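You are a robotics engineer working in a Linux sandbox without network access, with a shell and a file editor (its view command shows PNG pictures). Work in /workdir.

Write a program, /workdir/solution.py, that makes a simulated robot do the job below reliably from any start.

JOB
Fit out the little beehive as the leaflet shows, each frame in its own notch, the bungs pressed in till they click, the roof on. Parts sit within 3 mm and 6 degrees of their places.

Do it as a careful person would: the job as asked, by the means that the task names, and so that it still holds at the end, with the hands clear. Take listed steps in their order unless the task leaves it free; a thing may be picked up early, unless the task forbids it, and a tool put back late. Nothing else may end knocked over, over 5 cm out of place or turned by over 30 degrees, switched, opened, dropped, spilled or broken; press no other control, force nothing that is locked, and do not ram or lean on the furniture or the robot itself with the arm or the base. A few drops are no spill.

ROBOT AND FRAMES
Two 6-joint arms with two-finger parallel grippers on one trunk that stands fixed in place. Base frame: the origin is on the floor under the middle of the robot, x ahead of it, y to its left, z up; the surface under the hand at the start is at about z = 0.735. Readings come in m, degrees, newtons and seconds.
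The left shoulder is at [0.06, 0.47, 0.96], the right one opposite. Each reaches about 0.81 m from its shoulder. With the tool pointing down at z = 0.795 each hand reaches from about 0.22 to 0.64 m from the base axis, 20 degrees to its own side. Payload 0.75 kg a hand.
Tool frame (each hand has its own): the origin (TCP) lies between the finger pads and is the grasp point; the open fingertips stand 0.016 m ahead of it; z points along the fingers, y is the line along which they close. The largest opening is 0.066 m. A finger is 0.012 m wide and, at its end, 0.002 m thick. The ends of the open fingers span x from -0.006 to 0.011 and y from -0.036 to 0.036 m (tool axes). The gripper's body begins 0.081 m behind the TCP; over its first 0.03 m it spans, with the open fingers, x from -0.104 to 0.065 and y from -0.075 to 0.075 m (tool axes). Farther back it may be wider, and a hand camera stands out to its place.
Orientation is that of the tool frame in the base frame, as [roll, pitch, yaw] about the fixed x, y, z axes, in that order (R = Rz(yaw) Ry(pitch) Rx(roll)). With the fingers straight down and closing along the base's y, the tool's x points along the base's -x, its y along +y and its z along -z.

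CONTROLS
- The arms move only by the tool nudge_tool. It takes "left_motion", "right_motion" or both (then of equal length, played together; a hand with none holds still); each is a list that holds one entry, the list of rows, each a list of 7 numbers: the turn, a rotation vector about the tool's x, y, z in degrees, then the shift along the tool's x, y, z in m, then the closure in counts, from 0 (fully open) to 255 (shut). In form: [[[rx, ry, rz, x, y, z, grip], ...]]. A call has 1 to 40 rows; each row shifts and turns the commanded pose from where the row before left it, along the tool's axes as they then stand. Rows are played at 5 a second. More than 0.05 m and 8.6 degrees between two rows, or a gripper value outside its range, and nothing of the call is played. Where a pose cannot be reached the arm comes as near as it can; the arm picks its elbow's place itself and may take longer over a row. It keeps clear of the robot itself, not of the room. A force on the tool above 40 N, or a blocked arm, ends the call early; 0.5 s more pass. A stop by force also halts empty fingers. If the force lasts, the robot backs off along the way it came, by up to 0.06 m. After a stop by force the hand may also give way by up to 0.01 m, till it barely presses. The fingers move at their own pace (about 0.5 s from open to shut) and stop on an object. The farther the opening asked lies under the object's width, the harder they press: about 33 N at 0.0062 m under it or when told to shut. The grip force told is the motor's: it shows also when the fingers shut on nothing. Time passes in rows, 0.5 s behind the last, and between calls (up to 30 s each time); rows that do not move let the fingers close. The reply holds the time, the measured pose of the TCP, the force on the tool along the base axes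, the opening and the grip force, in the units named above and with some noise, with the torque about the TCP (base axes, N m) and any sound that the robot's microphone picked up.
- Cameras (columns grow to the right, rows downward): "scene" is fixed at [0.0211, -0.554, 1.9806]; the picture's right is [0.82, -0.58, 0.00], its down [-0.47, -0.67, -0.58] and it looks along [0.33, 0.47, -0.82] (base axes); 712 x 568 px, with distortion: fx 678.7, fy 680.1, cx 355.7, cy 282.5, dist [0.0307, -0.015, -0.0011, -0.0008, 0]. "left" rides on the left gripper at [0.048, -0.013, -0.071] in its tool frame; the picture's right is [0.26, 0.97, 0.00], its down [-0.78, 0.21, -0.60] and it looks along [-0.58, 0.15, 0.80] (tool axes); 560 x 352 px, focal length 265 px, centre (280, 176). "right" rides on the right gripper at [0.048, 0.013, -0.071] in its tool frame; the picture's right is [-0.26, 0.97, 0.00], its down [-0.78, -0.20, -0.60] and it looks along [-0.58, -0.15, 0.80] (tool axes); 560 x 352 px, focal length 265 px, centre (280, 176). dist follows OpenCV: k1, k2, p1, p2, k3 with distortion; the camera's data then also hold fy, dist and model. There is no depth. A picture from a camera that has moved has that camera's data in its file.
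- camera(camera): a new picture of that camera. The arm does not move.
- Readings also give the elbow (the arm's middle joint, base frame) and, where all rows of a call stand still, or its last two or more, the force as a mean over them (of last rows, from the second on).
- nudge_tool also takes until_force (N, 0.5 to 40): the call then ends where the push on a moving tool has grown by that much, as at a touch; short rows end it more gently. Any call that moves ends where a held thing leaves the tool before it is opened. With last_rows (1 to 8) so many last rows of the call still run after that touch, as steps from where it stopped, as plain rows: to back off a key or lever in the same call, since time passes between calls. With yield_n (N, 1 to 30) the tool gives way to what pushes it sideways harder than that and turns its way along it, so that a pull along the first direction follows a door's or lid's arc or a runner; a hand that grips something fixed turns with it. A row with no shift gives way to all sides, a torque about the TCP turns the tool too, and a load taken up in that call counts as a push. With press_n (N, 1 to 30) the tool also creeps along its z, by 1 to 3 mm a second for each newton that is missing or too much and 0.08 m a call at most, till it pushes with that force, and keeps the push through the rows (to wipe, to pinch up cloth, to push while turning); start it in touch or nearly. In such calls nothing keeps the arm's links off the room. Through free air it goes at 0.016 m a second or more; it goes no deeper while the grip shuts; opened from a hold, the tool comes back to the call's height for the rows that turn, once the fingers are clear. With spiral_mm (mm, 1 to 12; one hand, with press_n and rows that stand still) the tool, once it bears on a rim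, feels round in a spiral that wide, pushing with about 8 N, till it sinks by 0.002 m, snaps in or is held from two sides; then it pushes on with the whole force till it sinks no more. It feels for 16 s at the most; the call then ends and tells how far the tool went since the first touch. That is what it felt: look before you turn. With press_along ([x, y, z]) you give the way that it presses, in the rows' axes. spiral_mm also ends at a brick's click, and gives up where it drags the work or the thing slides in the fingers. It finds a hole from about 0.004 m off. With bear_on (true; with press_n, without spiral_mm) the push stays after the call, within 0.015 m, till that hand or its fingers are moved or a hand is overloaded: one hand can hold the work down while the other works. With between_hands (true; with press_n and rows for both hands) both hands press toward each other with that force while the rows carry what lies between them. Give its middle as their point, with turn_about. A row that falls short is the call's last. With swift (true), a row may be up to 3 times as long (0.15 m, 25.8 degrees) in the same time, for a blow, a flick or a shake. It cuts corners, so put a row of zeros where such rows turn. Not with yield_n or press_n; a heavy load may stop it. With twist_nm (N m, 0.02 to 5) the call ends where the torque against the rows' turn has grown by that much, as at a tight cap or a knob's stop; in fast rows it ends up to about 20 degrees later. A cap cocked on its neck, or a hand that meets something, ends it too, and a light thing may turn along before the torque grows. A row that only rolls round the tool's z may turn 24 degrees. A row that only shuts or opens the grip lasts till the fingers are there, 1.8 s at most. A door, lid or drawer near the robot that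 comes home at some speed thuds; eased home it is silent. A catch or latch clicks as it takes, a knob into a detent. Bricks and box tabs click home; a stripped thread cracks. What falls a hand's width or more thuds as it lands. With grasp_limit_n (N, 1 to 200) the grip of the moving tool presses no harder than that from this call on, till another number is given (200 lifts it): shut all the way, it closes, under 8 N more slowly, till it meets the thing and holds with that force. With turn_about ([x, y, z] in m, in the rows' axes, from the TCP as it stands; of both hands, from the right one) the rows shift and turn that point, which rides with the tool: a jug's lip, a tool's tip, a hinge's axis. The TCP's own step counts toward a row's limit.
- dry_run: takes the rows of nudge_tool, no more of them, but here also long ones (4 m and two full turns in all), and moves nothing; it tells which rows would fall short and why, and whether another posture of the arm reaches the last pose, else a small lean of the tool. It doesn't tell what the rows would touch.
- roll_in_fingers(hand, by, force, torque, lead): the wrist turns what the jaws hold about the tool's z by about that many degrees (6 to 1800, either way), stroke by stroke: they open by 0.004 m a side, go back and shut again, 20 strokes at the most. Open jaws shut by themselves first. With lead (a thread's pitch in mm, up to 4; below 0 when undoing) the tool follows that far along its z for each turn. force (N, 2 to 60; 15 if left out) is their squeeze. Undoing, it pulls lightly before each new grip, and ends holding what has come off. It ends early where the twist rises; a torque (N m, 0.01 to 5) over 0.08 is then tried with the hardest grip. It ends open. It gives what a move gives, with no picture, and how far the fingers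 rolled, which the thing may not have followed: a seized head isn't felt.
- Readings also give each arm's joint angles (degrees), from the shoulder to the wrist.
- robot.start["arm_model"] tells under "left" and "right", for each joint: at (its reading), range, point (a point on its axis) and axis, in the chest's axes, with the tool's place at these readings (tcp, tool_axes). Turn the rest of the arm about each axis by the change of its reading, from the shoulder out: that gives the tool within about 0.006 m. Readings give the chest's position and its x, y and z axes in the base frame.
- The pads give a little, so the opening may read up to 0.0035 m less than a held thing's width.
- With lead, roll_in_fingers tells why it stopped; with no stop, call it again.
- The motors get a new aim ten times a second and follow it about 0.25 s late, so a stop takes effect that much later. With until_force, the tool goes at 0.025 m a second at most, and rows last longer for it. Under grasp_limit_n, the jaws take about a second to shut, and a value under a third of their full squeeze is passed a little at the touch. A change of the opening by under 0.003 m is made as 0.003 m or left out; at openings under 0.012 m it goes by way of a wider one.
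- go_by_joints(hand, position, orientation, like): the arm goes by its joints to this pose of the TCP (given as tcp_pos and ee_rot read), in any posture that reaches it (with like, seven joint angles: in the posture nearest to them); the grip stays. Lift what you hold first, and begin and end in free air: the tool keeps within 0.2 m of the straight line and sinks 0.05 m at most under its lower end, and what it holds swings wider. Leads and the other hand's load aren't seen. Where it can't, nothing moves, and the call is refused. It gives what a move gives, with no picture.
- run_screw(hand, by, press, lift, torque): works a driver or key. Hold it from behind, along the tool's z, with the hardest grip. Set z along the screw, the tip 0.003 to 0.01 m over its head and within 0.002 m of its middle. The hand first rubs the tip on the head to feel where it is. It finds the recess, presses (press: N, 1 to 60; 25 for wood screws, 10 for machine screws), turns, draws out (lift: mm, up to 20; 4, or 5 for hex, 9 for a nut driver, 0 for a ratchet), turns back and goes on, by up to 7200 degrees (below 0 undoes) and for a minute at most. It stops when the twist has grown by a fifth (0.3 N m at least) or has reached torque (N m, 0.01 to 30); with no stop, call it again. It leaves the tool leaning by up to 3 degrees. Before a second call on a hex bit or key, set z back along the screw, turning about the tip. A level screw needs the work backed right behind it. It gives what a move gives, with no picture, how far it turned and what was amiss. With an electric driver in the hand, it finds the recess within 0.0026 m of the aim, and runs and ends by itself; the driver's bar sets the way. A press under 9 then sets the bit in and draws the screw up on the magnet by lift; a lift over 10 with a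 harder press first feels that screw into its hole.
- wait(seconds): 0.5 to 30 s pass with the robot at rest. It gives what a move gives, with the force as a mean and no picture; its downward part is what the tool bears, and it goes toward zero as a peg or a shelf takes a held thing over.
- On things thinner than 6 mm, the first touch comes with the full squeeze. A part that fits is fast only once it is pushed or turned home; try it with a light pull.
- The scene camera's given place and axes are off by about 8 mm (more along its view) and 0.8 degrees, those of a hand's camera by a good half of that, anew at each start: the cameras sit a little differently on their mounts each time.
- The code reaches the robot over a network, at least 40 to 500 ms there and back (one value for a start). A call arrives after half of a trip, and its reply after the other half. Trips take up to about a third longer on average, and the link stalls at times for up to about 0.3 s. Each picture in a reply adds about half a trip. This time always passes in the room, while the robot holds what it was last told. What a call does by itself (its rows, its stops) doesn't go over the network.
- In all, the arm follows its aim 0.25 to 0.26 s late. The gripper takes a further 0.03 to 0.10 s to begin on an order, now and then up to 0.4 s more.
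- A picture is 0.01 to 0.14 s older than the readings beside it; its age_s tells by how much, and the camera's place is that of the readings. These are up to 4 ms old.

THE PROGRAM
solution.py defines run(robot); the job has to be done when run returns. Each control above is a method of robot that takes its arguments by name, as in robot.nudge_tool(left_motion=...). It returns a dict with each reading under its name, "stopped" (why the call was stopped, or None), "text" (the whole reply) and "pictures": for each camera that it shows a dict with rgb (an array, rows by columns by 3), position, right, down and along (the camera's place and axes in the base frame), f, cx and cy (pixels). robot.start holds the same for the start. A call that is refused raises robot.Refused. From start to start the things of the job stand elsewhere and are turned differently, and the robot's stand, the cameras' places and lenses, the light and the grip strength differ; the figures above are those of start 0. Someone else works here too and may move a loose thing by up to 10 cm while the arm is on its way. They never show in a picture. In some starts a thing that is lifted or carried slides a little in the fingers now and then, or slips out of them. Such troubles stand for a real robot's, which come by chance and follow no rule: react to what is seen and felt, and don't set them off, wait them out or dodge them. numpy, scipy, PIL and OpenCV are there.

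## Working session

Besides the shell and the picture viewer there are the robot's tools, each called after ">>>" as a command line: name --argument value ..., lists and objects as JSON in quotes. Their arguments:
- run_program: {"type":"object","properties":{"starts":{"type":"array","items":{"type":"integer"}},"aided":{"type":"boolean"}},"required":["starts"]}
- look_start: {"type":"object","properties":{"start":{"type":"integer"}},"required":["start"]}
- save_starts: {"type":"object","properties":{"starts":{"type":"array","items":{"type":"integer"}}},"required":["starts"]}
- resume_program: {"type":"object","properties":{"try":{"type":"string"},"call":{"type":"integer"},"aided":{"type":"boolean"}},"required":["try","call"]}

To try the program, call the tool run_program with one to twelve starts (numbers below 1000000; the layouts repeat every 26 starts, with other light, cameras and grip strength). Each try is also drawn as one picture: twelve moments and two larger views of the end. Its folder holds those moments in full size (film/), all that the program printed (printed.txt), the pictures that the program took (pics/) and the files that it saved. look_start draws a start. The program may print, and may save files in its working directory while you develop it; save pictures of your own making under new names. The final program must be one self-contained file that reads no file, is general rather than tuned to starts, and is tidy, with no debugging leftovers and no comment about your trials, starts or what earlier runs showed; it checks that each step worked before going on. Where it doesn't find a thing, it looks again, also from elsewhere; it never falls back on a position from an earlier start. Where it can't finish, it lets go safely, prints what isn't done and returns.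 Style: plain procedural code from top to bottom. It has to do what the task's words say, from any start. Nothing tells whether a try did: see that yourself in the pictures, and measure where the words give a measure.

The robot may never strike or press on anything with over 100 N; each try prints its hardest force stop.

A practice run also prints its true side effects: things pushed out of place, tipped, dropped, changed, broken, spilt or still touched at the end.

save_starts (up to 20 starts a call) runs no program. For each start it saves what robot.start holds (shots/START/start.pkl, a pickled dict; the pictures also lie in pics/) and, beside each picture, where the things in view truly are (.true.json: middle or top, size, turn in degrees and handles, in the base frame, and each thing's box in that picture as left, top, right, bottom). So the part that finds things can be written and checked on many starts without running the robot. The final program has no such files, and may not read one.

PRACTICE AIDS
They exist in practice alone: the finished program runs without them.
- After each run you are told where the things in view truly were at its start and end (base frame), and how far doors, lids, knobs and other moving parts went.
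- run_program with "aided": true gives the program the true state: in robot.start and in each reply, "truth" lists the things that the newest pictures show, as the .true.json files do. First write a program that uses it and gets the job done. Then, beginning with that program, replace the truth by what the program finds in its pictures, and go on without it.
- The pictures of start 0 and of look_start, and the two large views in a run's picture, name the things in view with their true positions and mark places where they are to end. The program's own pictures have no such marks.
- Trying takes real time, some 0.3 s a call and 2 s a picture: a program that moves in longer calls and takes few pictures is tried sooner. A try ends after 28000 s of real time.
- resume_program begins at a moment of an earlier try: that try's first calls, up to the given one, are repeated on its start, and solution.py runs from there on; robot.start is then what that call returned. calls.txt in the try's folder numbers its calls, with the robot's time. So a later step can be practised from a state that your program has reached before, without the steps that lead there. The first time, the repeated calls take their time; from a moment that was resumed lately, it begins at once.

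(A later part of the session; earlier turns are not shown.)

```bash
cd /workdir && cat src/h_plan.py src/j_job.py
```

```text
# ---------------------------------------------------------------- choosing grasps and ways

PAD = np.array([0.0032, 0, 0.012])
ABOVE = 0.014
ALONG_BAR = range(-36, 37, 6)
# For each kind: the axis that the fingers close along, the width there, and the points for the pads' middle.
GRIPS = {'block': [(1, 26, [-3, -1.5, 0, 1.5, 3], [0], [38]), (1, 50, [0], [0], [20]), (0, 12, [0], [0], [24, 34])],
         'landing': [(1, 36, [-14.5], [0], [14.5, 15.5]), (0, 10, [-14.5], [-8, 0, 8], [14.5, 15.5])],
         'excluder': [(1, 10, ALONG_BAR, [0], [81, 83.5])],
         'feeder': [(1, 14, ALONG_BAR, [0], [80, 81.5])],
         'crown': [(1, 14, ALONG_BAR, [0], [19, 21, 23])],
         'roof': [(0, 16, [0], ALONG_BAR, [47, 50, 53])],
         'bung': [(1, 28, [0], [0], [15])],
         **{kind: [(1, 18, ALONG_BAR, [0], [76, 78.5])] for kind in FRAMES}}
grasp_lists = {}


def grasps_of(kind):
    """The poses of the tool on a part, with the width held and a cost for holding it off its middle or by its edge."""
    if kind not in grasp_lists:
        lists = []
        for axis, width, *ranges in GRIPS[kind]:
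            x, y, z, angle, flip = np.array(list(itertools.product(*ranges, range(0, 360, 5), (0, 180)))).T
            across = (turn(2, 90), np.eye(3), turn(0, 90))[axis]
            G = pose(across @ turn(1, angle) @ turn(2, flip), np.c_[x, y, z] / 1000) @ shift(-PAD)
            fit = (flip == 0) | (kind == 'landing')
            points, pad = hand_points(width / 1000 + 0.004)
            fit[fit] = (distance_to(MODELS[kind], apply(G[fit], points), 0.01) - pad).min(1) > 0.001
            lists.append((G[fit], np.full(fit.sum(), width / 1000), ((x * x + y * y) / 18 ** 2 + (z - z.min()) / 4)[fit]))
        grasp_lists[kind] = [np.concatenate(column) for column in zip(*lists)]
    return grasp_lists[kind]


def likenesses(kind, gap=15):
    """The turns after which a part looks the same."""
    return pose(turn(2, np.arange(0, 360, {'landing': 360, 'bung': gap}.get(kind, 180))))


def berth(base, T, gates, lead=0.0, drops=(0.0,)):
    """A place for a part on the thing base. On its way in, it passes narrow mouths at the heights gates, and it comes
    from lead in front of the place. It may be let go at the heights drops."""
    return dict(base=base, pose=T, gates=gates, lead=lead, drops=np.array(drops))


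def notch(number, kind):
    bar = SOLIDS[kind][0][1][:, 2].min()
    seat = shift(np.array([0, NOTCHES[number][0], 100.2 - bar]) / 1000)
    return berth('hive', seat, (0.117 - seat[2, 3], 0.0168), drops=(0, 0.004, 0.007, 0.01))


def berth_pose(place):
    return things[place['base']]['pose'] @ place['pose']


def way_out(name):
    """How high a part has to be lifted till it is clear of what surrounds it."""
    heights = np.arange(0.02, 0.125, 0.005)
    room = room_around(apply(shift(Z * heights[:, None]) @ things[name]['pose'], model_of(name)['points'][::3]), 0, (name,))
    return heights[np.argmax(room > 0.006)]


def backed(P):
    """The tool's pose before it comes down to P, and after it has left."""
    return shift(0.03 * Z - 0.025 * P[..., :3, 2]) @ P


def reach_costs(hand, P, lifted, caution):
    """Joint angles for the tool's poses P, and a cost that is infinite where the way to them is out of reach.
    Caution (0 to 1) leaves a margin for a part that sits otherwise in the fingers than planned."""
    q = joints_for(hand, np.stack([P, lifted, backed(P)]))
    room = np.minimum(joint_room(q) - 3 * caution, q[..., 2] - 21 - 12 * caution).min(0)
    sight = P[..., 2, :3] @ arms[hand]['camera'][:3, 2]
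    cost = 3 * (1 + sight) + 8 / np.maximum(room + 3, 3) + 20 / q[0, ..., 4].clip(1)
    return q[0], np.where((room > 0) & (np.ptp(q, axis=0).max(-1) < 60 - 15 * caution), cost, np.inf)


def hand_room(name, P, width):
    """The room round the hand, opened so far, while it comes down to each of the tool's poses P."""
    points, pad = hand_points(width)
    room = np.concatenate([room_around(apply(P[first:first + 300], points), pad, (name,), 0.008) for first in range(0, len(P), 300)])
    for higher in (shift(0.012 * Z) @ P, backed(P)):
        near = room > -0.002
        room[near] = np.minimum(room[near], room_around(apply(higher[near], points), pad, (name,), 0.008))
    return room


def room_costs(name, P, widths, cost, caution):
    """Adds to the finite costs for want of room."""
    for width in np.unique(widths):
        chosen = np.isfinite(cost) & (widths == width)
        if chosen.any():
            room = hand_room(name, P[chosen], width) + 0.0015 - 0.003 * caution
            cost[chosen] += np.where(room > 0, 0.004 / (room.clip(0) + 0.0015), np.inf)
    return cost


def taking(hand, name, T, G, widths, height, caution, roughly=False):
    """For each likeness of the part at T and each grasp: the tool's pose, the joint angles and the cost of taking it."""
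    P = (T @ likenesses(things[name]['kind']))[:, None] @ G
    q, cost = reach_costs(hand, P, shift(height * Z) @ P, 0.6 * caution)
    return P, q, cost if roughly else room_costs(name, P, widths + 0.007, cost, 0.6)


def putting(hand, name, place, G, widths, caution, roughly=False):
    """The same for putting it in a place, with the heights at which it is let go as a further, first axis."""
    T = berth_pose(place)
    P = (T @ likenesses(things[name]['kind']))[:, None] @ G
    lifted = shift((place['gates'][0] + ABOVE) * Z - place['lead'] * T[:3, 0]) @ P
    P = shift(place['drops'][:, None, None, None] * Z) @ P
    q, cost = reach_costs(hand, P, np.broadcast_to(lifted, P.shape), caution)
    cost += (place['drops'] - place['drops'][0])[:, None, None] / 0.006
    return P, q, cost if roughly else room_costs(name, P, widths + 0.003, cost, caution)


def spare_places(name):
    """Places where a part can wait for a new grip: free spots of the table, or notches for the one that cannot stand."""
    kind = things[name]['kind']
    if kind == 'excluder':
        places = [notch(number, kind) for number in range(len(NOTCHES))]
        return [place for place in places if room_around(apply(berth_pose(place), MODELS[kind]['points'])[None], 0, (name, 'hive'))[0] > 0.004]
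    rests = np.array([R for R, _ in RESTS[kind][:2 if kind == 'block' else 1]])
    spots = ground(random.uniform([0.22, -0.4], [0.5, 0.4], (3000, 2)) * np.c_[np.ones(3000), random.uniform(0.2, 1, 3000)], name)
    R = turn(2, random.uniform(0, 360, len(spots))) @ rests[random.integers(len(rests), size=len(spots))]
    poses = np.array([resting(kind, *pair) for pair in zip(R, spots)])
    points = apply(poses, surface_points(SOLIDS[kind], 25))
    level = np.ptp(ground(apply(poses, corners_of(kind)[::3]).reshape(-1, 3), name)[:, 2].reshape(len(poses), -1), axis=1) < 0.001
    free = level & (spots[:, 2] < BOARD_TOP + 0.001) & (room_around(points, 0, (name, 'table', 'board')) > 0.015)
    return [berth('table', inverse(things['table']['pose']) @ T, (0.006,)) for T in poses[free][:120]]


def leaning(degrees):
    """Leans the tool about its pads, toward one finger."""
    return shift(PAD) @ pose(turn(0, degrees)) @ shift(-PAD)


def moves_of(name, home, caution, lean):
    """Moves that bring a part home, or to a place on the way there, each with its cost."""
    T, height = things[name]['pose'], way_out(name)
    G, widths, costs = grasps_of(things[name]['kind'])
    takes = {hand: taking(hand, name, T, G @ leaning(lean), widths, height, caution) for hand in HANDS}

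    def best_move(hand, place, roughly=False):
        P, q, cost = takes[hand]
        k = np.flatnonzero(np.isfinite(cost.min(0)))
        _, end_q, end_cost = putting(hand, name, place, G[k], widths[k], caution, roughly)
        total = costs[k] + cost[:, None, k] + end_cost.min(0) + np.abs(q[:, None, k] - end_q[0])[..., 3:].sum(-1) / 200
        if not np.isfinite(total).any():
            return np.inf, None
        like, _, best = np.unravel_index(total.argmin(), total.shape)
        grasp = likenesses(things[name]['kind'])[like] @ G[k[best]]
        return total.min(), dict(hand=hand, grasp=grasp, lean=leaning(lean), width=widths[k[best]], place=place)

    def onward(hand, place, roughly=False):
        k = np.flatnonzero(np.isfinite(ends[hand]))
        cost = taking(hand, name, berth_pose(place), G[k], widths[k], place['gates'][0] + ABOVE, caution, roughly)[2]
        return (ends[hand][k] + cost).min(initial=np.inf)

    moves = [best_move(hand, home) for hand in HANDS]
    if min(cost for cost, _ in moves) > 12 and any(np.isfinite(cost).any() for _, _, cost in takes.values()):
        ends = {hand: costs + putting(hand, name, home, G, widths, caution)[2].min((0, 1)) for hand in HANDS}
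        places = spare_places(name)
        rough = [min(best_move(hand, place, True)[0] for hand in HANDS) + min(onward(hand, place, True) for hand in HANDS) for place in places]
        for number in np.argsort(rough)[:min(15, np.isfinite(rough).sum())]:
            cost, move = min((best_move(hand, places[number]) for hand in HANDS), key=lambda one: one[0])
            moves.append((cost + min(onward(hand, places[number]) for hand in HANDS) + 2, move))
    return moves


def plan_move(name, home):
    """The next move of a part: the hand, its grasp and lean, the width held, and the place to bring it to."""
    for caution, leans in ((1, [0]), (0.6, [0]), (0.6, [5, -5]), (0.6, [10, -10]), (0.3, [0, 15, -15])):
        cost, move = min((one for lean in leans for one in moves_of(name, home, caution, lean)), key=lambda one: one[0])
        if np.isfinite(cost):
            note('PLAN', name, move['hand'], cost, (caution, leans[0]), things[name]['pose'] @ move['grasp'], move['place'] is home)  #D
            return move
    raise Trouble('no grip on the %s leads to its place' % name)


def homes():
    """The parts in the leaflet's order, each with its kind and its place."""
    frames = [('honey', 4), ('foundation', 3), ('brood', 2), ('foundation', 1), ('honey', 0)]
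    return [('entrance block', 'block', berth('hive', shift([-0.07255, 0, 0.0218]), (0.018,), lead=0.012)),
            ('landing board', 'landing', berth('hive', shift([-0.105, 0, 0.0118]), (0.013,))),
            *(('frame %d' % (number + 1), kind, notch(number, kind)) for kind, number in frames),
            ('queen excluder', 'excluder', notch(5, 'excluder')), ('feeder', 'feeder', notch(6, 'feeder')),
            ('crown board', 'crown', berth('hive', shift([0, 0, 0.1128]), (0.0045,))),
            ('first bung', 'bung', berth('crown board', shift([0, 0.0695, 0.0036]), (0.012,), drops=(0.004,))),
            ('second bung', 'bung', berth('crown board', shift([0, -0.0695, 0.0036]), (0.012,), drops=(0.004,))),
            ('roof', 'roof', berth('hive', shift([0, 0, 0.1098]), (0.033,)))]


# ---------------------------------------------------------------- the job

def is_home(name, home):
    """Whether a part sits in its place; for a bung, whether it stands in its hole."""
    kind = things[name]['kind']
    offsets = inverse(berth_pose(home)) @ things[name]['pose'] @ likenesses(kind, 1)
    miss = apply(offsets[0], [middle_of(kind)])[0] - middle_of(kind) if kind != 'landing' else offsets[0, :3, 3]
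    angle = apart(np.eye(4), offsets)[1].min()
    if np.linalg.norm(miss) < 0.02: note('MISS', name, miss * 1000, angle)  #D
    if kind == 'bung':
        return np.hypot(*miss[:2]) < 0.004 and abs(miss[2]) < 0.01 and angle < 20
    return np.linalg.norm(miss * [1, 1, 0.85]) < 0.0025 and angle < 4.5


def holder():
    return next((hand for hand, arm in arms.items() if arm['held']), None)


def set_down(robot, hand, places):
    """Puts the held part in the first of these places that its grip allows, or else in a spare one."""
    name = arms[hand]['held']
    place = next((place for place in places if np.isfinite(way_in(hand, place)[0])), None)
    if place is None:
        place = min(spare_places(name), key=lambda place: way_in(hand, place)[0], default=None)
    if place is None or not np.isfinite(way_in(hand, place)[0]):
        raise Trouble('the %s cannot be put down with this grip' % name)
    put(robot, hand, place)


def recover(robot):
    """After a step that went wrong: notes a part that has slipped out, and draws the hands back from what they are near."""
    note_readings(robot.wait(seconds=1))
    for hand, arm in arms.items():
        name = arm['held']
        if name and arm['width'] < 0.003:
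            print('The %s slipped out of the fingers.' % name)
            things[name].update(pose=None, last=pad_of(tool_pose(hand)))
            arm['held'] = None
        for _ in range(4):
            if clearance(hand, arm['q'][None])[0] < 0.012:
                follow(robot, hand, eased(arm['q'], raised(hand, arm['q'], 0.03), hand), True)


def bring(robot, name, home):
    """Goes on till a part is seen to be in its place."""
    places = [home]
    for _ in range(12):
        if things[name].get('lost', 0) > 1:
            break
        try:
            if not holder():
                confirm(robot, name)
                if things[name]['on hive'] and not is_home(name, home):
                    confirm(robot, name)
                if is_home(name, home):
                    if things[name]['kind'] != 'bung' or press_home(robot, name, home):
                        return
                    continue
                move = plan_move(name, home)
                places = [move['place'], home]
                take(robot, name, **move)
            set_down(robot, holder(), places)
        except Trouble as trouble:
            print('Trying again: %s.' % trouble)
            note('TROUBLE', trouble)  #D
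            recover(robot)
    raise Trouble('the %s could not be put in its place' % name)


def get_ready(robot):
    start_arms(robot)
    for hand in HANDS:
        park(robot, hand)
    picture = find_hive(robot)
    for hand in HANDS:
        calibrate_arm(robot, hand)
        park(robot, hand)
    for name, kind, _ in homes():
        put_thing(name, kind, None)
    survey(robot, picture)


def run(robot):
    left = [name for name, _, _ in homes()]
    try:
        get_ready(robot)
        for name, _, home in homes():
            checkpoint()  #D
            bring(robot, name, home)
            left.remove(name)
    except (Trouble, robot.Refused) as trouble:
        print('Stopped: %s.' % trouble)
    for hand in HANDS:
        park(robot, hand)
    print('Not done: %s.' % ', '.join(left) if left else 'The hive is fitted out.')
```

```bash
cd /workdir && cat src/i_move.py dbg.py xr.py
```

```text
# ---------------------------------------------------------------- taking and putting

def pad_of(T):
    return apply(T, [PAD])[0]


def motions_of(hand, point):
    """How a point of the tool shifts and turns in the room for a degree of each joint."""
    return np.kron(np.eye(2), tool_pose(hand)[:3, :3]) @ derivative(lambda q: tool_pose(hand, q) @ shift(point), arms[hand]['q'])


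def creep(robot, hand, point, move, twist):
    """Moves a point of the tool a little, mainly down, without turning back shoulder or elbow, which have much play."""
    scale = spread([0.15, 0.15, 0.4], 0.4)
    least = np.array([-np.inf, -12 * move[2], -12 * move[2], -np.inf, -np.inf, -np.inf])
    step = lsq_linear(np.vstack([motions_of(hand, point) / scale[:, None], np.eye(6)]), np.r_[np.r_[move, twist] / scale, np.zeros(6)],
                      (least, np.inf)).x
    if not send(robot, hand, [arms[hand]['command'] + step]):
        raise Trouble('the %s arm was stopped' % hand)


def hover(robot, hand, P):
    """Goes straight to P and ends with the joints' play taken up downward, so that the tool can creep down from there."""
    for _ in range(3):
        start = tool_pose(hand)
        length, angle = apart(start, P)
        path = joints_for(hand, between(start, P, int(max(length / 0.008, angle / 3)) + 1))
        higher = path - np.outer(np.linspace(0, 1, len(path) + 1)[1:], [0, 0.7, 0.7, 0, -1.4, 0])
        free = follow(robot, hand, np.clip(np.vstack([higher, (higher[-1] + path[-1]) / 2, path[-1]]), LOWEST, HIGHEST))
        error = pad_of(tool_pose(hand)) - pad_of(P)
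        if not free or error[2] > 0.012:
            raise Trouble('the %s arm was held up' % hand)
        if np.hypot(*error[:2]) < 0.003 and error[2] > -0.008:
            return
        note('hover again', error * 1000)  #D


def lower(robot, hand, goal, point=PAD, snug=0.0):
    """Creeps down to goal, keeping a point of the tool over its place, but gently on the last stretch snug, where the part
    is guided. It stops early at a touch. Returns the height that is left."""
    arm, owed = arms[hand], 0
    while True:
        now = tool_pose(hand)
        error, twist = apply(goal - now, [point])[0], as_step(goal @ inverse(now))[3:]
        TRACE.append(np.r_[error * 1000, np.degrees(np.linalg.norm(twist)), owed * 1000, arm['force'][2]])  #D
        friction = 2.1 / max(lever_of(hand, arm['q']), 0.2)
        if error[2] > -0.0007 or owed > 0.018 or (owed > 0.003 and arm['force'][2] > friction + 2):
            trace()  #D
            return -error[2]
        guided = -error[2] < snug
        sideways = np.clip(0.5 * error[:2], -0.0005, 0.0005) if guided else np.clip(0.8 * error[:2], -0.003, 0.003)
        down = 0.003 if guided else np.clip(0.3 * (0.004 - error[2] - snug), 0.0015, 0.004)
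        creep(robot, hand, point, np.r_[sideways, -min(down, 0.001 - error[2])], 0.3 * twist * (not guided))
        owed = max(0, owed + min(down, 0.001 - error[2]) + apply(tool_pose(hand) - now, [point])[0, 2])


def lift(robot, hand, height):
    if not slide(robot, hand, shift(height * Z) @ tool_pose(hand), 0.006, True):
        raise Trouble('the %s arm was stopped while lifting' % hand)


def opening_for(name, P, width, gaps):
    """The widest of these openings that has room."""
    return min(next((width + gap for gap in gaps if hand_room(name, P[None], width + gap)[0] > 0.002), width + gaps[-1]), OPEN)


def measure_held(picture, hand):
    """Finds how the part sits in the fingers."""
    name, tool = arms[hand]['held'], tool_pose(hand)
    thing = things[name]
    fits = [search([(picture, model_of(name), screens(name))], tool @ thing['in tool'],
                   covariance(mm, degrees, inverse(thing['in tool']) @ shift(PAD)))
            for mm, degrees in (([1.5, 1, 1.5], [1.5, 3, 1.5]), ([6, 1, 6], [2, 15, 2]))]
    fit = max(fits, key=merit)
    note('held', name, 'score %.2f n %d' % (fit['score'], fit['count']), shift(-PAD) @ inverse(tool) @ fit['pose'] @ inverse(thing['in tool']) @ shift(PAD), 'width %.1f' % (arms[hand]['width'] * 1000))  #D
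    if fit['score'] < 0.4 or arms[hand]['width'] < 0.003:
        raise Trouble('the %s is not seen in the fingers' % name)
    poses = fit['pose'] @ likenesses(thing['kind'], 1)
    thing['in tool'] = inverse(tool) @ poses[apart(tool @ thing['in tool'], poses)[1].argmin()]


def take(robot, name, hand, grasp, lean, width, **_):
    """Grips a part and lifts it clear."""
    arm, thing = arms[hand], things[name]
    P = thing['pose'] @ grasp @ lean
    free_hand(robot, hand)
    arm['grip'] = opening_for(name, P, width, (0.022, 0.016, 0.012, 0.009, 0.007))
    travel(robot, hand, joints_for(hand, backed(P)))
    picture = photograph(robot, hand)
    fit = sight(picture, name)
    note('before', name, fit, inverse(thing['pose']) @ fit['pose'], 'opening', arm['grip'])  #D
    if fit['score'] < 0.45 or fit['strain'] > 30:
        thing['pose'] = None
        raise Trouble('the %s is no longer there' % name)
    note_fit(name, fit)
    if notice_changes(picture):
        raise Trouble('something near the %s has moved' % name)
    P, height = thing['pose'] @ grasp @ lean, way_out(name)
    for _ in range(3):
        hover(robot, hand, shift(ABOVE * Z) @ P)
        if lower(robot, hand, shift(0.0005 * Z) @ P) < 0.003:
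            break
        lift(robot, hand, ABOVE)
    else:
        raise Trouble('the fingers did not get down to the %s' % name)
    set_grip(robot, hand, 0)
    note('closed', arm['width'], width)  #D
    if not -0.0045 < arm['width'] - width < 0.003:
        set_grip(robot, hand, opening_for(name, P, width, (0.016, 0.012, 0.007)))
        raise Trouble('the fingers did not close on the %s' % name)
    arm['held'] = name
    thing.update({'in tool': inverse(grasp), 'width': width, 'on hive': False})
    lift(robot, hand, height)
    measure_held(photograph(robot, hand), hand)


def base_in(picture, base):
    """The pose in which the picture shows the thing that a part is to go on."""
    for _ in range(2):
        T = things[base]['pose']
        doubt = covariance(0.8, 0.25, inverse(picture['view'] @ T))
        fit = refine([(picture, model_of(base), screens(base))], T, T, doubt, (6, 4, 3, 2, 2))
        note('base', 'score %.2f n %d strain %.1f' % (fit['score'], fit['count'], fit['strain']), inverse(T) @ fit['pose'])  #D
        if fit['count'] < 100:
            return T
        if fit['score'] > 0.45:
            return fit['pose']
        follow_hive(dict(picture))
    raise Trouble('the %s is not where it was' % base)


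def aim(robot, hand, place, seat):
    """Looks at the held part and at its place; returns the tool's pose that seats it."""
    picture = photograph(robot, hand)
    measure_held(picture, hand)
    base = things['table']['pose'] if place['base'] == 'table' else base_in(picture, place['base'])
    return base @ seat @ inverse(things[arms[hand]['held']]['in tool'])


def heights_over(hand, goal):
    """How far the held part's corners are above where they are with the tool at goal."""
    thing = things[arms[hand]['held']]
    return apply(tool_pose(hand) - goal, apply(thing['in tool'], corners_of(thing['kind'])))[:, 2]


def pass_gate(robot, hand, place, seat, goal, gate, end):
    """Lowers the held part through a narrow mouth to the height end, with a new aim whenever it catches there."""
    thing = things[arms[hand]['held']]
    for attempt in range(8):
        goal = shift(random.normal(size=3) * [1, 1, 0] * 0.0003 * max(attempt - 2, 0)) @ goal
        leading = apply(thing['in tool'], [(place['gates'][0] - gate) * Z])[0]
        hover(robot, hand, shift((gate + 0.012) * Z - 0.1 * place['lead'] * berth_pose(place)[:3, 0]) @ goal)
        left = lower(robot, hand, shift((end or -0.002) * Z) @ goal, leading, gate - 0.002 - (end or -0.002))
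        goal = aim(robot, hand, place, seat)
        heights = heights_over(hand, goal)
        note('gate', gate, 'end', end, 'left %.1f' % (left * 1000), 'heights %.1f %.1f' % (heights.min() * 1000, heights.max() * 1000))  #D
        if heights.max() < max((gate + end) / 2, end + 0.003):
            return goal
        lift(robot, hand, max(0.008, gate + 0.008 - heights.min()))
    raise Trouble('the %s does not go into its place' % arms[hand]['held'])


def back_off(robot, hand):
    P = tool_pose(hand)
    path = np.concatenate([between(P, shift(0.012 * Z) @ P, 3), between(shift(0.012 * Z) @ P, backed(P), 4)])
    follow(robot, hand, np.clip(joints_for(hand, path), LOWEST, HIGHEST), True)


def let_go(robot, hand):
    """Opens the fingers as far as there is room and draws the hand back."""
    arm, P = arms[hand], tool_pose(hand)
    name = arm['held']
    thing = things[name]
    thing.update(pose=P @ thing['in tool'], last=pad_of(P), doubt=covariance([2, 2, 5], 3))
    set_grip(robot, hand, opening_for(name, P, thing['width'], (0.014, 0.01, 0.007, 0.005, 0.004)))
    arm['held'] = None
    back_off(robot, hand)


def way_in(hand, place):
    """With the present grip: the cost of putting the held part in a place, its seat there, and the height to let it go at."""
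    name = arms[hand]['held']
    thing = things[name]
    _, q, cost = putting(hand, name, place, inverse(thing['in tool'])[None], np.array([thing['width']]), 0)
    cost += np.abs(q - arms[hand]['q']).sum(-1) / 500
    drop, like, _ = np.unravel_index(cost.argmin(), cost.shape)
    return cost.min(), place['pose'] @ likenesses(thing['kind'])[like], place['drops'][drop]


def put(robot, hand, place):
    """Carries the held part to a place and lets it go there."""
    name = arms[hand]['held']
    thing = things[name]
    _, seat, _ = way_in(hand, place)
    above = (place['gates'][0] + ABOVE) * Z - place['lead'] * berth_pose(place)[:3, 0]
    travel(robot, hand, joints_for(hand, shift(above) @ things[place['base']]['pose'] @ seat @ inverse(thing['in tool'])))
    goal = aim(robot, hand, place, seat)
    cost, _, drop = way_in(hand, place)
    if not np.isfinite(cost):
        raise Trouble('the %s has slid in the fingers' % name)
    for gate in place['gates']:
        goal = pass_gate(robot, hand, place, seat, goal, gate, drop if gate == place['gates'][-1] else gate - 0.012)
    note('seated', name, 'drop', drop)  #D
    let_go(robot, hand)
    thing.update({'pose': things[place['base']]['pose'] @ seat, 'on hive': place['base'] != 'table'})


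def press(robot, hand, force):
    """Pushes straight down, by steps, till something clicks or this force is reached."""
    arm, start = arms[hand], tool_pose(hand)
    for _ in range(0, force, 3):
        now, motions = tool_pose(hand), motions_of(hand, PAD)
        error, twist = pad_of(start) - pad_of(now), as_step(start @ inverse(now))[3:]
        push = -3 * motions[2] * np.degrees(1) ** 2 / STIFFNESS
        free = send(robot, hand, [arm['command'] + push + np.linalg.solve(motions, np.r_[0.3 * error[:2], 0, 0.4 * twist])])
        if clicked() or not free or arm['force'][2] > 33:
            break
    note('press', force, arm['force'], sounds[-1])  #D


def clicked():
    return any('snap' in sound or 'click' in sound for sound in sounds)


def press_home(robot, name, home):
    """Presses a bung in with the fingertips, on either side in turn, as it goes in askew. Tells whether it is home."""
    G, widths, _ = grasps_of('bung')
    options = [(hand, *putting(hand, name, home, G, widths, 0.6)) for hand in HANDS]
    hand, P, _, cost = min(options, key=lambda option: option[3].min())
    P = P.reshape(-1, 4, 4)[cost.argmin()]
    tip = min(apply(P, FINGER_POINTS * [1, 0, 1]), key=lambda point: point[2])
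    goal = shift(berth_pose(home)[:3, 3] + corners_of('bung')[:, 2].max() * Z - tip) @ P
    free_hand(robot, hand)
    arms[hand]['grip'] = 0.012
    travel(robot, hand, joints_for(hand, backed(goal)))
    sounds.clear()
    heights = []
    for turn_, force in enumerate((12, 24, 27, 30, 30, 30)):
        spot = shift(0.006 * (-1) ** turn_ * np.cross(Z, P[:3, 1])) @ goal
        hover(robot, hand, shift(0.018 * Z) @ spot)
        heights.append(lower(robot, hand, spot))
        press(robot, hand, force)
        lift(robot, hand, 0.025)
        note('bung heights', np.array(heights) * 1000)  #D
        if clicked() or (turn_ > 1 and max(heights[-2:]) < 0.001):
            return True
    return False

# ---- debugging aids (not in the final program)
import pickle, time, os
np.set_printoptions(precision=2, suppress=True, linewidth=220)
LOG = []
def short(v):
    if isinstance(v, dict) and 'score' in v: return 'score %.2f n %d strain %.1f at %s' % (v['score'], v['count'], v['strain'], short(v['pose']))
    if isinstance(v, np.ndarray) and v.shape == (4, 4): return str(np.r_[v[:3, 3] * 1000, Rotation.from_matrix(v[:3, :3]).as_euler('xyz', degrees=True)].round(1))
    if isinstance(v, float): return '%.4g' % v
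    return str(v)
CLOCK = {'t': 0, 'calls': 0}
def say(*a):
    with open('notes.txt', 'a') as f: print(*a, file=f)
def note(*a): say('[%d %.0fs]' % (CLOCK['calls'], CLOCK['t']), *map(short, a))
def draw(picture, items, scale=2, flip=True):
    im = cv2.resize((255 * (picture['rgb'][..., ::-1] / 255.) ** 0.75).astype(np.uint8), None, fx=scale, fy=scale, interpolation=cv2.INTER_CUBIC)
    for k, (M, T) in enumerate(items):
        i = shown(picture, M, T, [it for m, it in enumerate(items) if m != k])
        for u in (project(picture, apply(picture['view'] @ T, M['points'][i])) + 0.5) * scale - 0.5:
            cv2.circle(im, (int(u[0] * 16), int(u[1] * 16)), 9, (255, 0, 255), -1, cv2.LINE_AA, 4)
    return im[::-1, ::-1].copy() if flip and 'q' in picture else im
PICS = []
class Spy:
    def __init__(s, robot): s.robot, s.start, s.Refused = robot, robot.start, robot.Refused
    def __getattr__(s, name):
        def call(**k):
            r = getattr(s.robot, name)(**k); CLOCK['calls'] += 1; CLOCK['t'] = r.get('t', CLOCK['t']); CLOCK['last'] = r
            if name == 'nudge_tool': LOG.append(dict(call=CLOCK['calls'], k=k, r={a: b for a, b in r.items() if a not in ('pictures', 'truth')}, before={h: (a['q'].copy(), a['command'].copy()) for h, a in arms.items()}))
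            if r.get('truth'): CLOCK['truth'] = r['truth']
            if r.get('stopped') or 'short' in r.get('text', ''): note('STOP', r.get('stopped'), [l for l in r['text'].split('\n') if 'short' in l])
            return r
        return call
_photograph = photograph
def photograph(robot, camera):
    p = _photograph(robot, camera); p['camera'] = camera; p['call'] = CLOCK['calls']; p['truth'] = CLOCK['last'].get('truth')
    p['things'] = {k: dict(v) for k, v in things.items()}; p['arms'] = {k: dict(v, **{'open view': None}) for k, v in arms.items()}; p['tag'] = CLOCK.get('tag')
    for old in PICS[-12:-11]:
        for k in [k for k in old if isinstance(k, tuple)]: del old[k]
    PICS.append(p); return p
def dump():
    pickle.dump(dict(pics=[{k: v for k, v in p.items() if isinstance(k, str) and k not in ('light', 'hidden', 'hsv')} for p in PICS], things=things, arms={k: dict(v, **{'open view': None}) for k, v in arms.items()}, log=LOG), open('log.pkl', 'wb'))
def load(path):
    D = pickle.load(open(path, 'rb')); things.clear(); things.update(D['things']); arms.clear(); arms.update(D['arms'])
    for i, p in enumerate(D['pics']):
        D['pics'][i] = p = dict(develop(p), view=p['view'])
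        if 'q' in p: p['hidden'] = mask_of(p, finger_solids(p['width']), inverse(arms[p['camera']]['camera'] @ p['view']))
    return D
def restore(p):
    things.clear(); things.update({k: dict(v) for k, v in p['things'].items()}); arms.clear(); arms.update({k: dict(v) for k, v in p['arms'].items()})
TRACE = []
def trace():
    say('   lower', ' | '.join('%.1f %.1f %.1f r%.1f o%.0f f%.0f' % tuple(t) for t in (TRACE if len(TRACE) < 9 else TRACE[:2] + TRACE[-6:])), '(%d)' % len(TRACE)); TRACE.clear()
def checkpoint():
    slim = {h: dict(a, **{'open view': {k: v for k, v in a['open view'].items() if k in ('f', 'cx', 'cy', 'hidden')}}) for h, a in arms.items()}
    pickle.dump(dict(things=things, arms=slim, scene=scene), open('ck%d.pkl' % CLOCK['calls'], 'wb')); note('CHECKPOINT')
def resume(path):
    D = pickle.load(open(path, 'rb')); things.update(D['things']); arms.update(D['arms']); scene.update(D['scene']); CLOCK['calls'] = int(path.split('ck')[-1][:-4])
_run = run
def run(robot):
    try: _run(Spy(robot))
    finally: dump()
```

```bash
cd /workdir && cat t25.py; echo ------; cat t48.py; echo -----; cat t49.py; echo ----; cat t42.py; echo ---; cat vw.py; ls runs; du -sh runs; df -h /workdir | tail -1; ls runs/033_start0 | head -30
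```

```text
from solution import *
from tr import true_things, truth, middle
import sys
for s in map(int,sys.argv[1:]):
    D=load(f'runs/019_start{s}/log.pkl'); H=things['hive']['pose']; del things['clutter']
    tt=true_things(truth(s),H)
    pics=[p for p in D['pics'] if p['tag']=='survey' or p['camera']=='scene']
    for n,(k,T,tilt) in enumerate(tt):
        if k in FRAMES or k=='excluder': put_thing(k+str(n),k,T)
    for name,k in [(k,k) for k in ('roof','feeder','crown','landing','block')]+[('bung 1','bung'),('bung 2','bung')]:
        put_thing(name,k,None); t=time.time(); DEBUG.clear()
        ok=spot_part(name,pics,[0.5,0],1)
        def err(T):
            return min(np.linalg.norm(apply(T,[middle(k)])[0]-apply(U,[middle(k)])[0]) for kk,U,_ in tt if kk==k)*1000
        F=sorted(DEBUG,key=merit,reverse=True)
        good=[f for f in F if err(f['pose'])<8]; bad=[f for f in F if err(f['pose'])>=8]
        sh=lambda f:'%.2f n%d m%.0f t%.2f%s'%(f['score'],f['count'],merit(f),f['tint'],'I'*int(f['inside']))
        T=things[name]['pose']
        print(s,name,ok,'%.0fs'%(time.time()-t),'err %.1f tilt %.0f'%(err(T),np.degrees(np.arccos(T[2,2]))) if ok else '','| good',[sh(f) for f in good[:1]],'bad',[sh(f) for f in bad[:2]],flush=True)
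------
# extracts take/put sequences (before picture, closing pose, held pictures) into v/seq.pkl
import sys,glob
exec(open('core.py').read()); exec(open('dbg.py').read())
out=[]
for path in sorted(glob.glob('runs/03[23]_*/log.pkl')):
    D=pickle.load(open(path,'rb')); P=D['pics']; n=0; seen={}
    for k in range(1,len(P)):
        p=P[k]
        if 'q' not in p: continue
        h=p['camera']; name=p['arms'][h]['held']
        if name and not P[k-1]['arms'][h]['held'] and P[k-1]['camera']==h:
            seen[name]=seen.get(name,0)+1
            if seen[name]>2: continue
            close=[l for l in D['log'] if P[k-1]['call']<l['call']<=p['call'] and h+'_motion' in l['k'] and l['k'][h+'_motion'][0][0][6]==255][0]
            j=k
            while j<len(P) and P[j]['arms'][h]['held']==name and j<k+5: j+=1
            out.append(dict(run=path,name=name,hand=h,before=P[k-1],close=close['r'],pics=P[k:j])); n+=1
    print(path,n)
pickle.dump(out,open('v/seq.pkl','wb'))
-----
import sys
src=open('core.py').read()
for a in sys.argv[1:]:
    x,y=a.split('=>'); assert x in src,x; src=src.replace(x,y)
exec(src); exec(open('dbg.py').read())
def note(*a): pass
NAME={'honey':'honey frame','foundation':'foundation frame','brood':'brood frame','excluder':'queen excluder','feeder':'frame feeder','landing':'landing board','block':'entrance block','crown':'crown board','roof':'hive roof','bung':'feed hole bung'}
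def dev(p):
    restore(p); q=dict(develop(p),view=p['view']); q['hidden']=mask_of(q,finger_solids(p['width']),inverse(arms[p['camera']]['camera']@p['view'])); return q
rows={}
for S in pickle.load(open('v/seq.pkl','rb')):
    name,hand=S['name'],S['hand']; p=dev(S['before']); kind=things[name]['kind']
    if kind in('crown','roof','bung'): continue
    T=sight(p,name)['pose']; note_readings(S['close']); P=tool_pose(hand)
    state=dict(S['pics'][0]['things'][name]); state['in tool']=state['gripped']=seated_in(inverse(P)@T,state['in tool']) if 'seated_in' in src else state['in tool']
    for p in S['pics']:
        p=dev(p); things[name]=state
        try: measure_held(p,hand)
        except Trouble: print('fail',S['run'],p['call']); continue
        H=things['hive']['pose']; f=refine([(p,MODELS['hive'],screens('hive'))],H,H,covariance(0.8,0.25,inverse(p['view']@H)),(6,4,3,2,2))
        th=[t for t in p['truth'] if t['name']=='mating hive box']; ts=[t for t in p['truth'] if t['name']==NAME[kind]]
        if f['count']<150 or f['score']<0.55 or not th or not ts: continue
        U=inverse(f['pose'])@tool_pose(hand)@state['in tool']
        if np.abs(U[:2,3]).max()>0.13: continue
        Ht=pose(turn(2,th[0]['yaw']+90),[*th[0]['centre'][:2],0.744])@shift([0.0291,0,0])
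        c=apply(U,[middle_of(kind)])[0]; tc=apply(inverse(Ht),[t['centre'] for t in ts]); i=np.linalg.norm(tc-c,axis=1).argmin()
        e=(c-tc[i])*1000; tilt=np.degrees(np.arccos(U[2,2]))
        rows.setdefault('frame' if kind in FRAMES else kind,[]).append(np.r_[e,tilt-ts[i]['tilt']])
        if np.abs(e[:2]).max()>2.6: print('  ',S['run'][5:16],p['call'],name,e,'tilt %.1f'%tilt,ts[i]['tilt'])
for k,v in sorted(rows.items()):
    v=np.array(v); print('%-9s'%k,len(v),'mean',v.mean(0).round(1),'rms',np.sqrt((v**2).mean(0)).round(2))
----
import sys
exec(open('core.py').read()); exec(open('dbg.py').read())
D=pickle.load(open('runs/%s/log.pkl'%sys.argv[1],'rb'))
for p in D['pics']:
    if int(sys.argv[2])<=p['call']<=int(sys.argv[3]):
        print(p['call'],p['camera'],[a['held'] for a in p['arms'].values()],[(t['name'][:5],t['centre'],t['yaw'],t['tilt']) for t in p['truth'] or [] if any(k in t['name'] for k in sys.argv[4:]) and (t['centre'][2]>0.79)])
---
# vw.py run name call... : pictures with the estimate of a thing (as noted at the NEXT picture / or same) drawn in
import sys
exec(open('core.py').read()); exec(open('dbg.py').read())
from mont import mont
D=load('runs/%s/log.pkl'%sys.argv[1]); name=sys.argv[2]; ims=[]
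P=D['pics']
for k,p in enumerate(P):
    if p['call'] in map(int,sys.argv[3:]):
        restore(p); n=P[min(k+1,len(P)-1)]
        hand=next((h for h,a in arms.items() if a['held']==name),None)
        T=tool_pose(hand)@n['things'][name]['in tool'] if hand else n['things'][name]['pose']
        if T is None: T=things[name]['pose']
        ims.append(draw(p,[(model_of(name),T)] if T is not None else [],scale=1.6 if 'q' in p else 1)); cv2.putText(ims[-1],str(p['call']),(5,20),0,0.7,(0,255,255),2)
mont(ims,'v/m.png',2)
002_start1
004_start18
005_start18
006_start18
007_start18
008_start18
008_start3
009_start1
009_start16
009_start2
010_start16
011_start16
012_start16
012_start4
013_start6
014_start6
015_start6
016_start6
017_start6
018_start6
019_start0
019_start1
019_start10
019_start13
019_start14
019_start17
019_start20
019_start21
019_start23
019_start3
019_start5
019_start8
020_start16
021_start16
022_start16
022_start4
023_start16
023_start4
024_start16
025_start16
026_start16
027_start16
028_start16
029_start16
030_start16
031_start16
032_start1
032_start2
032_start3
032_start4
032_start7
032_start9
033_start0
033_start1
033_start2
033_start3
033_start4
033_start9
2.2G	runs
/dev/vda        252G  4.2G   77G   6% /
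calls.txt
ck223.pkl
ck289.pkl
ck330.pkl
ck373.pkl
ck79.pkl
ck850.pkl
ck893.pkl
ck991.pkl
film
film.png
log.pkl
notes.txt
pics
printed.txt
solution.py
```

```bash
cd /workdir && cat tr.py truth.py | head -80; grep -h "spot\|holder" runs/03[23]_*/notes.txt | cut -c1-170 | grep spot | head -90
```

```text
# truth poses in the program's world frame
from truth import things as truth
import numpy as np
from core import *
KIND={'honey frame':'honey','foundation frame':'foundation','brood frame':'brood','queen excluder':'excluder','frame feeder':'feeder','landing board':'landing','entrance block':'block','crown board':'crown','hive roof':'roof','feed hole bung':'bung'}
def middle(kind):
    b=MODELS[kind]['boxes']; return (b[:,0].min(0)+b[:,1].max(0))/2
def true_things(T,H):
    h=[t for t in T if t['name']=='mating hive box'][0]
    Ht=pose(turn(2,h['yaw']+90),[h['centre'][0],h['centre'][1],0.744])@shift([0.0291,0,0])
    out=[]
    for t in T:
        if t['name'] in KIND:
            k=KIND[t['name']]
            out.append((k,H@inverse(Ht)@pose(turn(2,t['yaw']+90),t['centre'])@shift(-middle(k)),t['tilt']))
    return out
import json,glob,pickle,numpy as np
def things(s):
    out=[]
    for c in ['scene','left','right']:
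        for t in json.load(open(f'/workdir/shots/{s}/pics/000_{c}.true.json'))['things']:
            if not any(o['name']==t['name'] and o['centre']==t['centre'] for o in out): out.append(t)
    return out
if __name__=='__main__':
  for s in range(26):
    T=things(s); h=[t for t in T if t['name']=='mating hive box'][0]
    st=pickle.load(open(f'shots/{s}/start.pkl','rb'))
    print(s,'hive',h['centre'],h['yaw'],h['size'],'cam',st['pictures']['scene']['position'],len(T))
    if s<6:
      for t in sorted(T,key=lambda t:t['name']):
        print('   ',t['name'],np.round(np.array(t['centre'])-h['centre'],3),t['size'],t['yaw'],t['tilt'],t['foot_top_z'])
[55 207s] spot roof 9 score 0.62 n 2015 strain 0.6 at [ 639.9 -216.2  741.5    0.4    0.1  179.3]
[55 207s] spot feeder 9 score 0.68 n 1059 strain 0.9 at [ 469.8 -167.9  741.3    0.3    0.1  179.6]
[55 207s] spot crown board 9 score 0.79 n 2241 strain 0.5 at [444.2 407.3 744.8  -0.2  -0.1 133.7]
[55 207s] spot landing board 9 score 0.76 n 460 strain 0.9 at [ 399.7 -325.8  741.9   -0.4    0.8   -0.5]
[55 207s] spot entrance block 9 NOT FOUND
[55 207s] spot first bung 9 score 0.74 n 226 strain 0.5 at [ 515.4 -274.2  742.2   -0.     2.8   -0.6]
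[55 207s] spot second bung 9 score 0.74 n 217 strain 0.3 at [ 439.9 -232.   743.2    0.5   -0.5    1.1]
[68 291s] spot entrance block 13 NOT FOUND
[79 336s] spot entrance block 17 NOT FOUND
[84 358s] spot entrance block 2 NOT FOUND
[90 380s] spot entrance block 4 NOT FOUND
[101 430s] spot entrance block 8 NOT FOUND
[121 495s] spot entrance block 16 NOT FOUND
[128 527s] spot entrance block 2 NOT FOUND
[133 550s] spot entrance block 4 NOT FOUND
[142 581s] spot entrance block 8 NOT FOUND
[162 643s] spot entrance block 16 score 0.70 n 374 strain 4.2 at [ 476.5 -356.   749.1 -132.7   76.7   88.1]
[262 842s] spot landing board 2 score 0.77 n 220 strain 0.3 at [277.3  55.6 734.8   0.3   0.6 -32. ]
[58 233s] spot roof 9 score 0.77 n 1347 strain 2.8 at [ 671.8 -264.2  744.2    0.1   -0.    92.7]
[58 233s] spot feeder 9 score 0.88 n 1158 strain 0.1 at [ 453.2 -178.5  743.7    0.6   -0.3    0.3]
[58 233s] spot crown board 9 score 0.77 n 2247 strain 1.3 at [398.8 320.9 741.1  -2.2  -1.2  75. ]
[58 233s] spot landing board 9 score 0.83 n 649 strain 0.0 at [ 418.4 -304.5  743.8   -0.3   -0.7    0.3]
[58 233s] spot entrance block 9 score 0.77 n 272 strain 0.2 at [ 488.9 -314.7  744.1   -0.9   -0.5    0.4]
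[58 233s] spot first bung 9 score 0.75 n 268 strain 0.1 at [ 423.2 -243.8  743.2    0.9   -0.4    0.4]
[58 233s] spot second bung 9 score 0.72 n 213 strain 0.2 at [ 483.7 -244.1  742.9   -2.3   -1.7    0.3]
[604 1299s] spot first bung 2 score 0.77 n 113 strain 0.1 at [ 460.9 -314.8  744.     0.9    0.7    1.4]
[52 199s] spot roof 9 score 0.77 n 1929 strain 0.3 at [ 605.4 -307.8  744.2   -0.1   -0.1   -0.3]
[52 199s] spot feeder 9 score 0.90 n 921 strain 0.7 at [ 437.9 -258.8  743.7   -0.4    0.   179.4]
[52 199s] spot crown board 9 score 0.82 n 2508 strain 0.2 at [398.3 303.  744.4  -0.2  -0.1  39.9]
[52 199s] spot landing board 9 NOT FOUND
[52 199s] spot entrance block 9 score 0.74 n 278 strain 0.0 at [ 472.3 -395.   743.8   -0.2   -0.6    0.2]
[52 199s] spot first bung 9 score 0.80 n 219 strain 0.2 at [ 321.  -124.1  734.2    2.     2.1   -0.1]
[52 199s] spot second bung 9 score 0.75 n 193 strain 0.2 at [ 442.8 -329.7  744.9   -0.4   -1.1    1.7]
[64 276s] spot landing board 13 score 0.61 n 258 strain 2.9 at [ 337.6 -400.6  751.4 -173.4   11.6  -82.5]
[55 202s] spot roof 9 score 0.68 n 1392 strain 7.5 at [ 698.3 -363.8  744.    -0.3    0.4   84.3]
[55 202s] spot feeder 9 score 0.84 n 900 strain 0.2 at [ 448.7 -269.8  743.7    0.3   -0.     0.1]
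[55 202s] spot crown board 9 score 0.58 n 2103 strain 1.3 at [450.6 276.3 744.6  -0.1  -0.2   0.2]
[55 202s] spot landing board 9 score 0.79 n 365 strain 0.7 at [ 414.6 -458.2  743.2    0.6   -0.6 -135.1]
[55 202s] spot entrance block 9 score 0.78 n 237 strain 0.1 at [ 485.4 -406.1  743.9   -1.    -1.     0.2]
[55 202s] spot first bung 9 score 0.80 n 160 strain 0.8 at [ 291.8 -445.   734.8    1.3   -4.9    1.5]
[55 202s] spot second bung 9 score 0.76 n 171 strain 0.2 at [ 490.4 -347.6  744.7   -2.8   -0.7   -0.4]
[56 214s] spot roof 9 score 0.65 n 1508 strain 0.1 at [ 644.7 -310.5  743.8   -0.2   -0.1   -0.5]
[56 214s] spot feeder 9 score 0.79 n 902 strain 0.2 at [ 476.6 -261.7  743.7   -0.5    0.1  179.5]
[56 214s] spot crown board 9 score 0.90 n 1686 strain 1.5 at [484.8 386.5 741.3   1.8   0.4 168.8]
[56 214s] spot landing board 9 score 0.67 n 64 strain 0.7 at [ 664.5  301.1  772.4  -16.1   85.9 -106.1]
[56 214s] spot entrance block 9 score 0.78 n 216 strain 0.2 at [ 513.9 -417.   744.8   -0.2    1.6  122.1]
[56 214s] spot first bung 9 score 0.74 n 215 strain 0.3 at [ 446.3 -327.2  744.9   -0.4   -1.2    1.1]
[56 214s] spot second bung 9 score 0.79 n 186 strain 0.3 at [ 503.9 -362.3  745.1    0.9   -1.6    0. ]
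[97 328s] spot landing board 2 score 0.59 n 259 strain 2.0 at [638.5 281.7 839.5 178.9  32.8  89.2]
[105 348s] spot landing board 2 score 0.56 n 253 strain 0.7 at [633.6 279.4 842.9 179.4  17.8 -90.7]
[115 378s] spot landing board 2 NOT FOUND
[119 394s] spot landing board 4 NOT FOUND
[128 425s] spot landing board 8 NOT FOUND
[149 496s] spot landing board 16 score 0.67 n 195 strain 1.1 at [ 275.1 -420.5  747.5 -179.    16.2  -19.2]
[162 535s] spot landing board 2 score 0.80 n 261 strain 0.6 at [ 273.7 -420.2  735.8    0.2   -1.5  161.5]
[51 194s] spot roof 9 score 0.70 n 1651 strain 0.5 at [ 624.5 -311.7  744.1    0.1    0.7   -0.2]
[51 194s] spot feeder 9 score 0.82 n 1039 strain 0.4 at [ 457.6 -264.1  743.7   -0.    -0.2   -0.2]
[51 194s] spot crown board 9 score 0.76 n 2288 strain 1.2 at [411.9 250.  741.2  -2.1  -0.   84.7]
[51 194s] spot landing board 9 score 0.58 n 79 strain 0.8 at [633.4 637.1 754.9 172.1 -83.8 -85.5]
[51 194s] spot entrance block 9 score 0.78 n 141 strain 0.3 at [ 491.4 -399.4  745.7   -0.8   -1.3   -0.6]
[51 194s] spot first bung 9 score 0.78 n 152 strain 0.5 at [ 487.4 -329.4  744.1   -1.    -1.3    0.5]
[51 194s] spot second bung 9 score 0.70 n 116 strain 0.1 at [ 425.7 -328.2  744.1    1.5   -0.5    0.7]
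[91 313s] spot landing board 2 NOT FOUND
[95 318s] spot landing board 4 NOT FOUND
[103 329s] spot landing board 8 NOT FOUND
[121 385s] spot landing board 16 NOT FOUND
[127 405s] spot landing board 2 NOT FOUND
[131 410s] spot landing board 4 NOT FOUND
[139 435s] spot landing board 8 NOT FOUND
[159 505s] spot landing board 16 NOT FOUND
```

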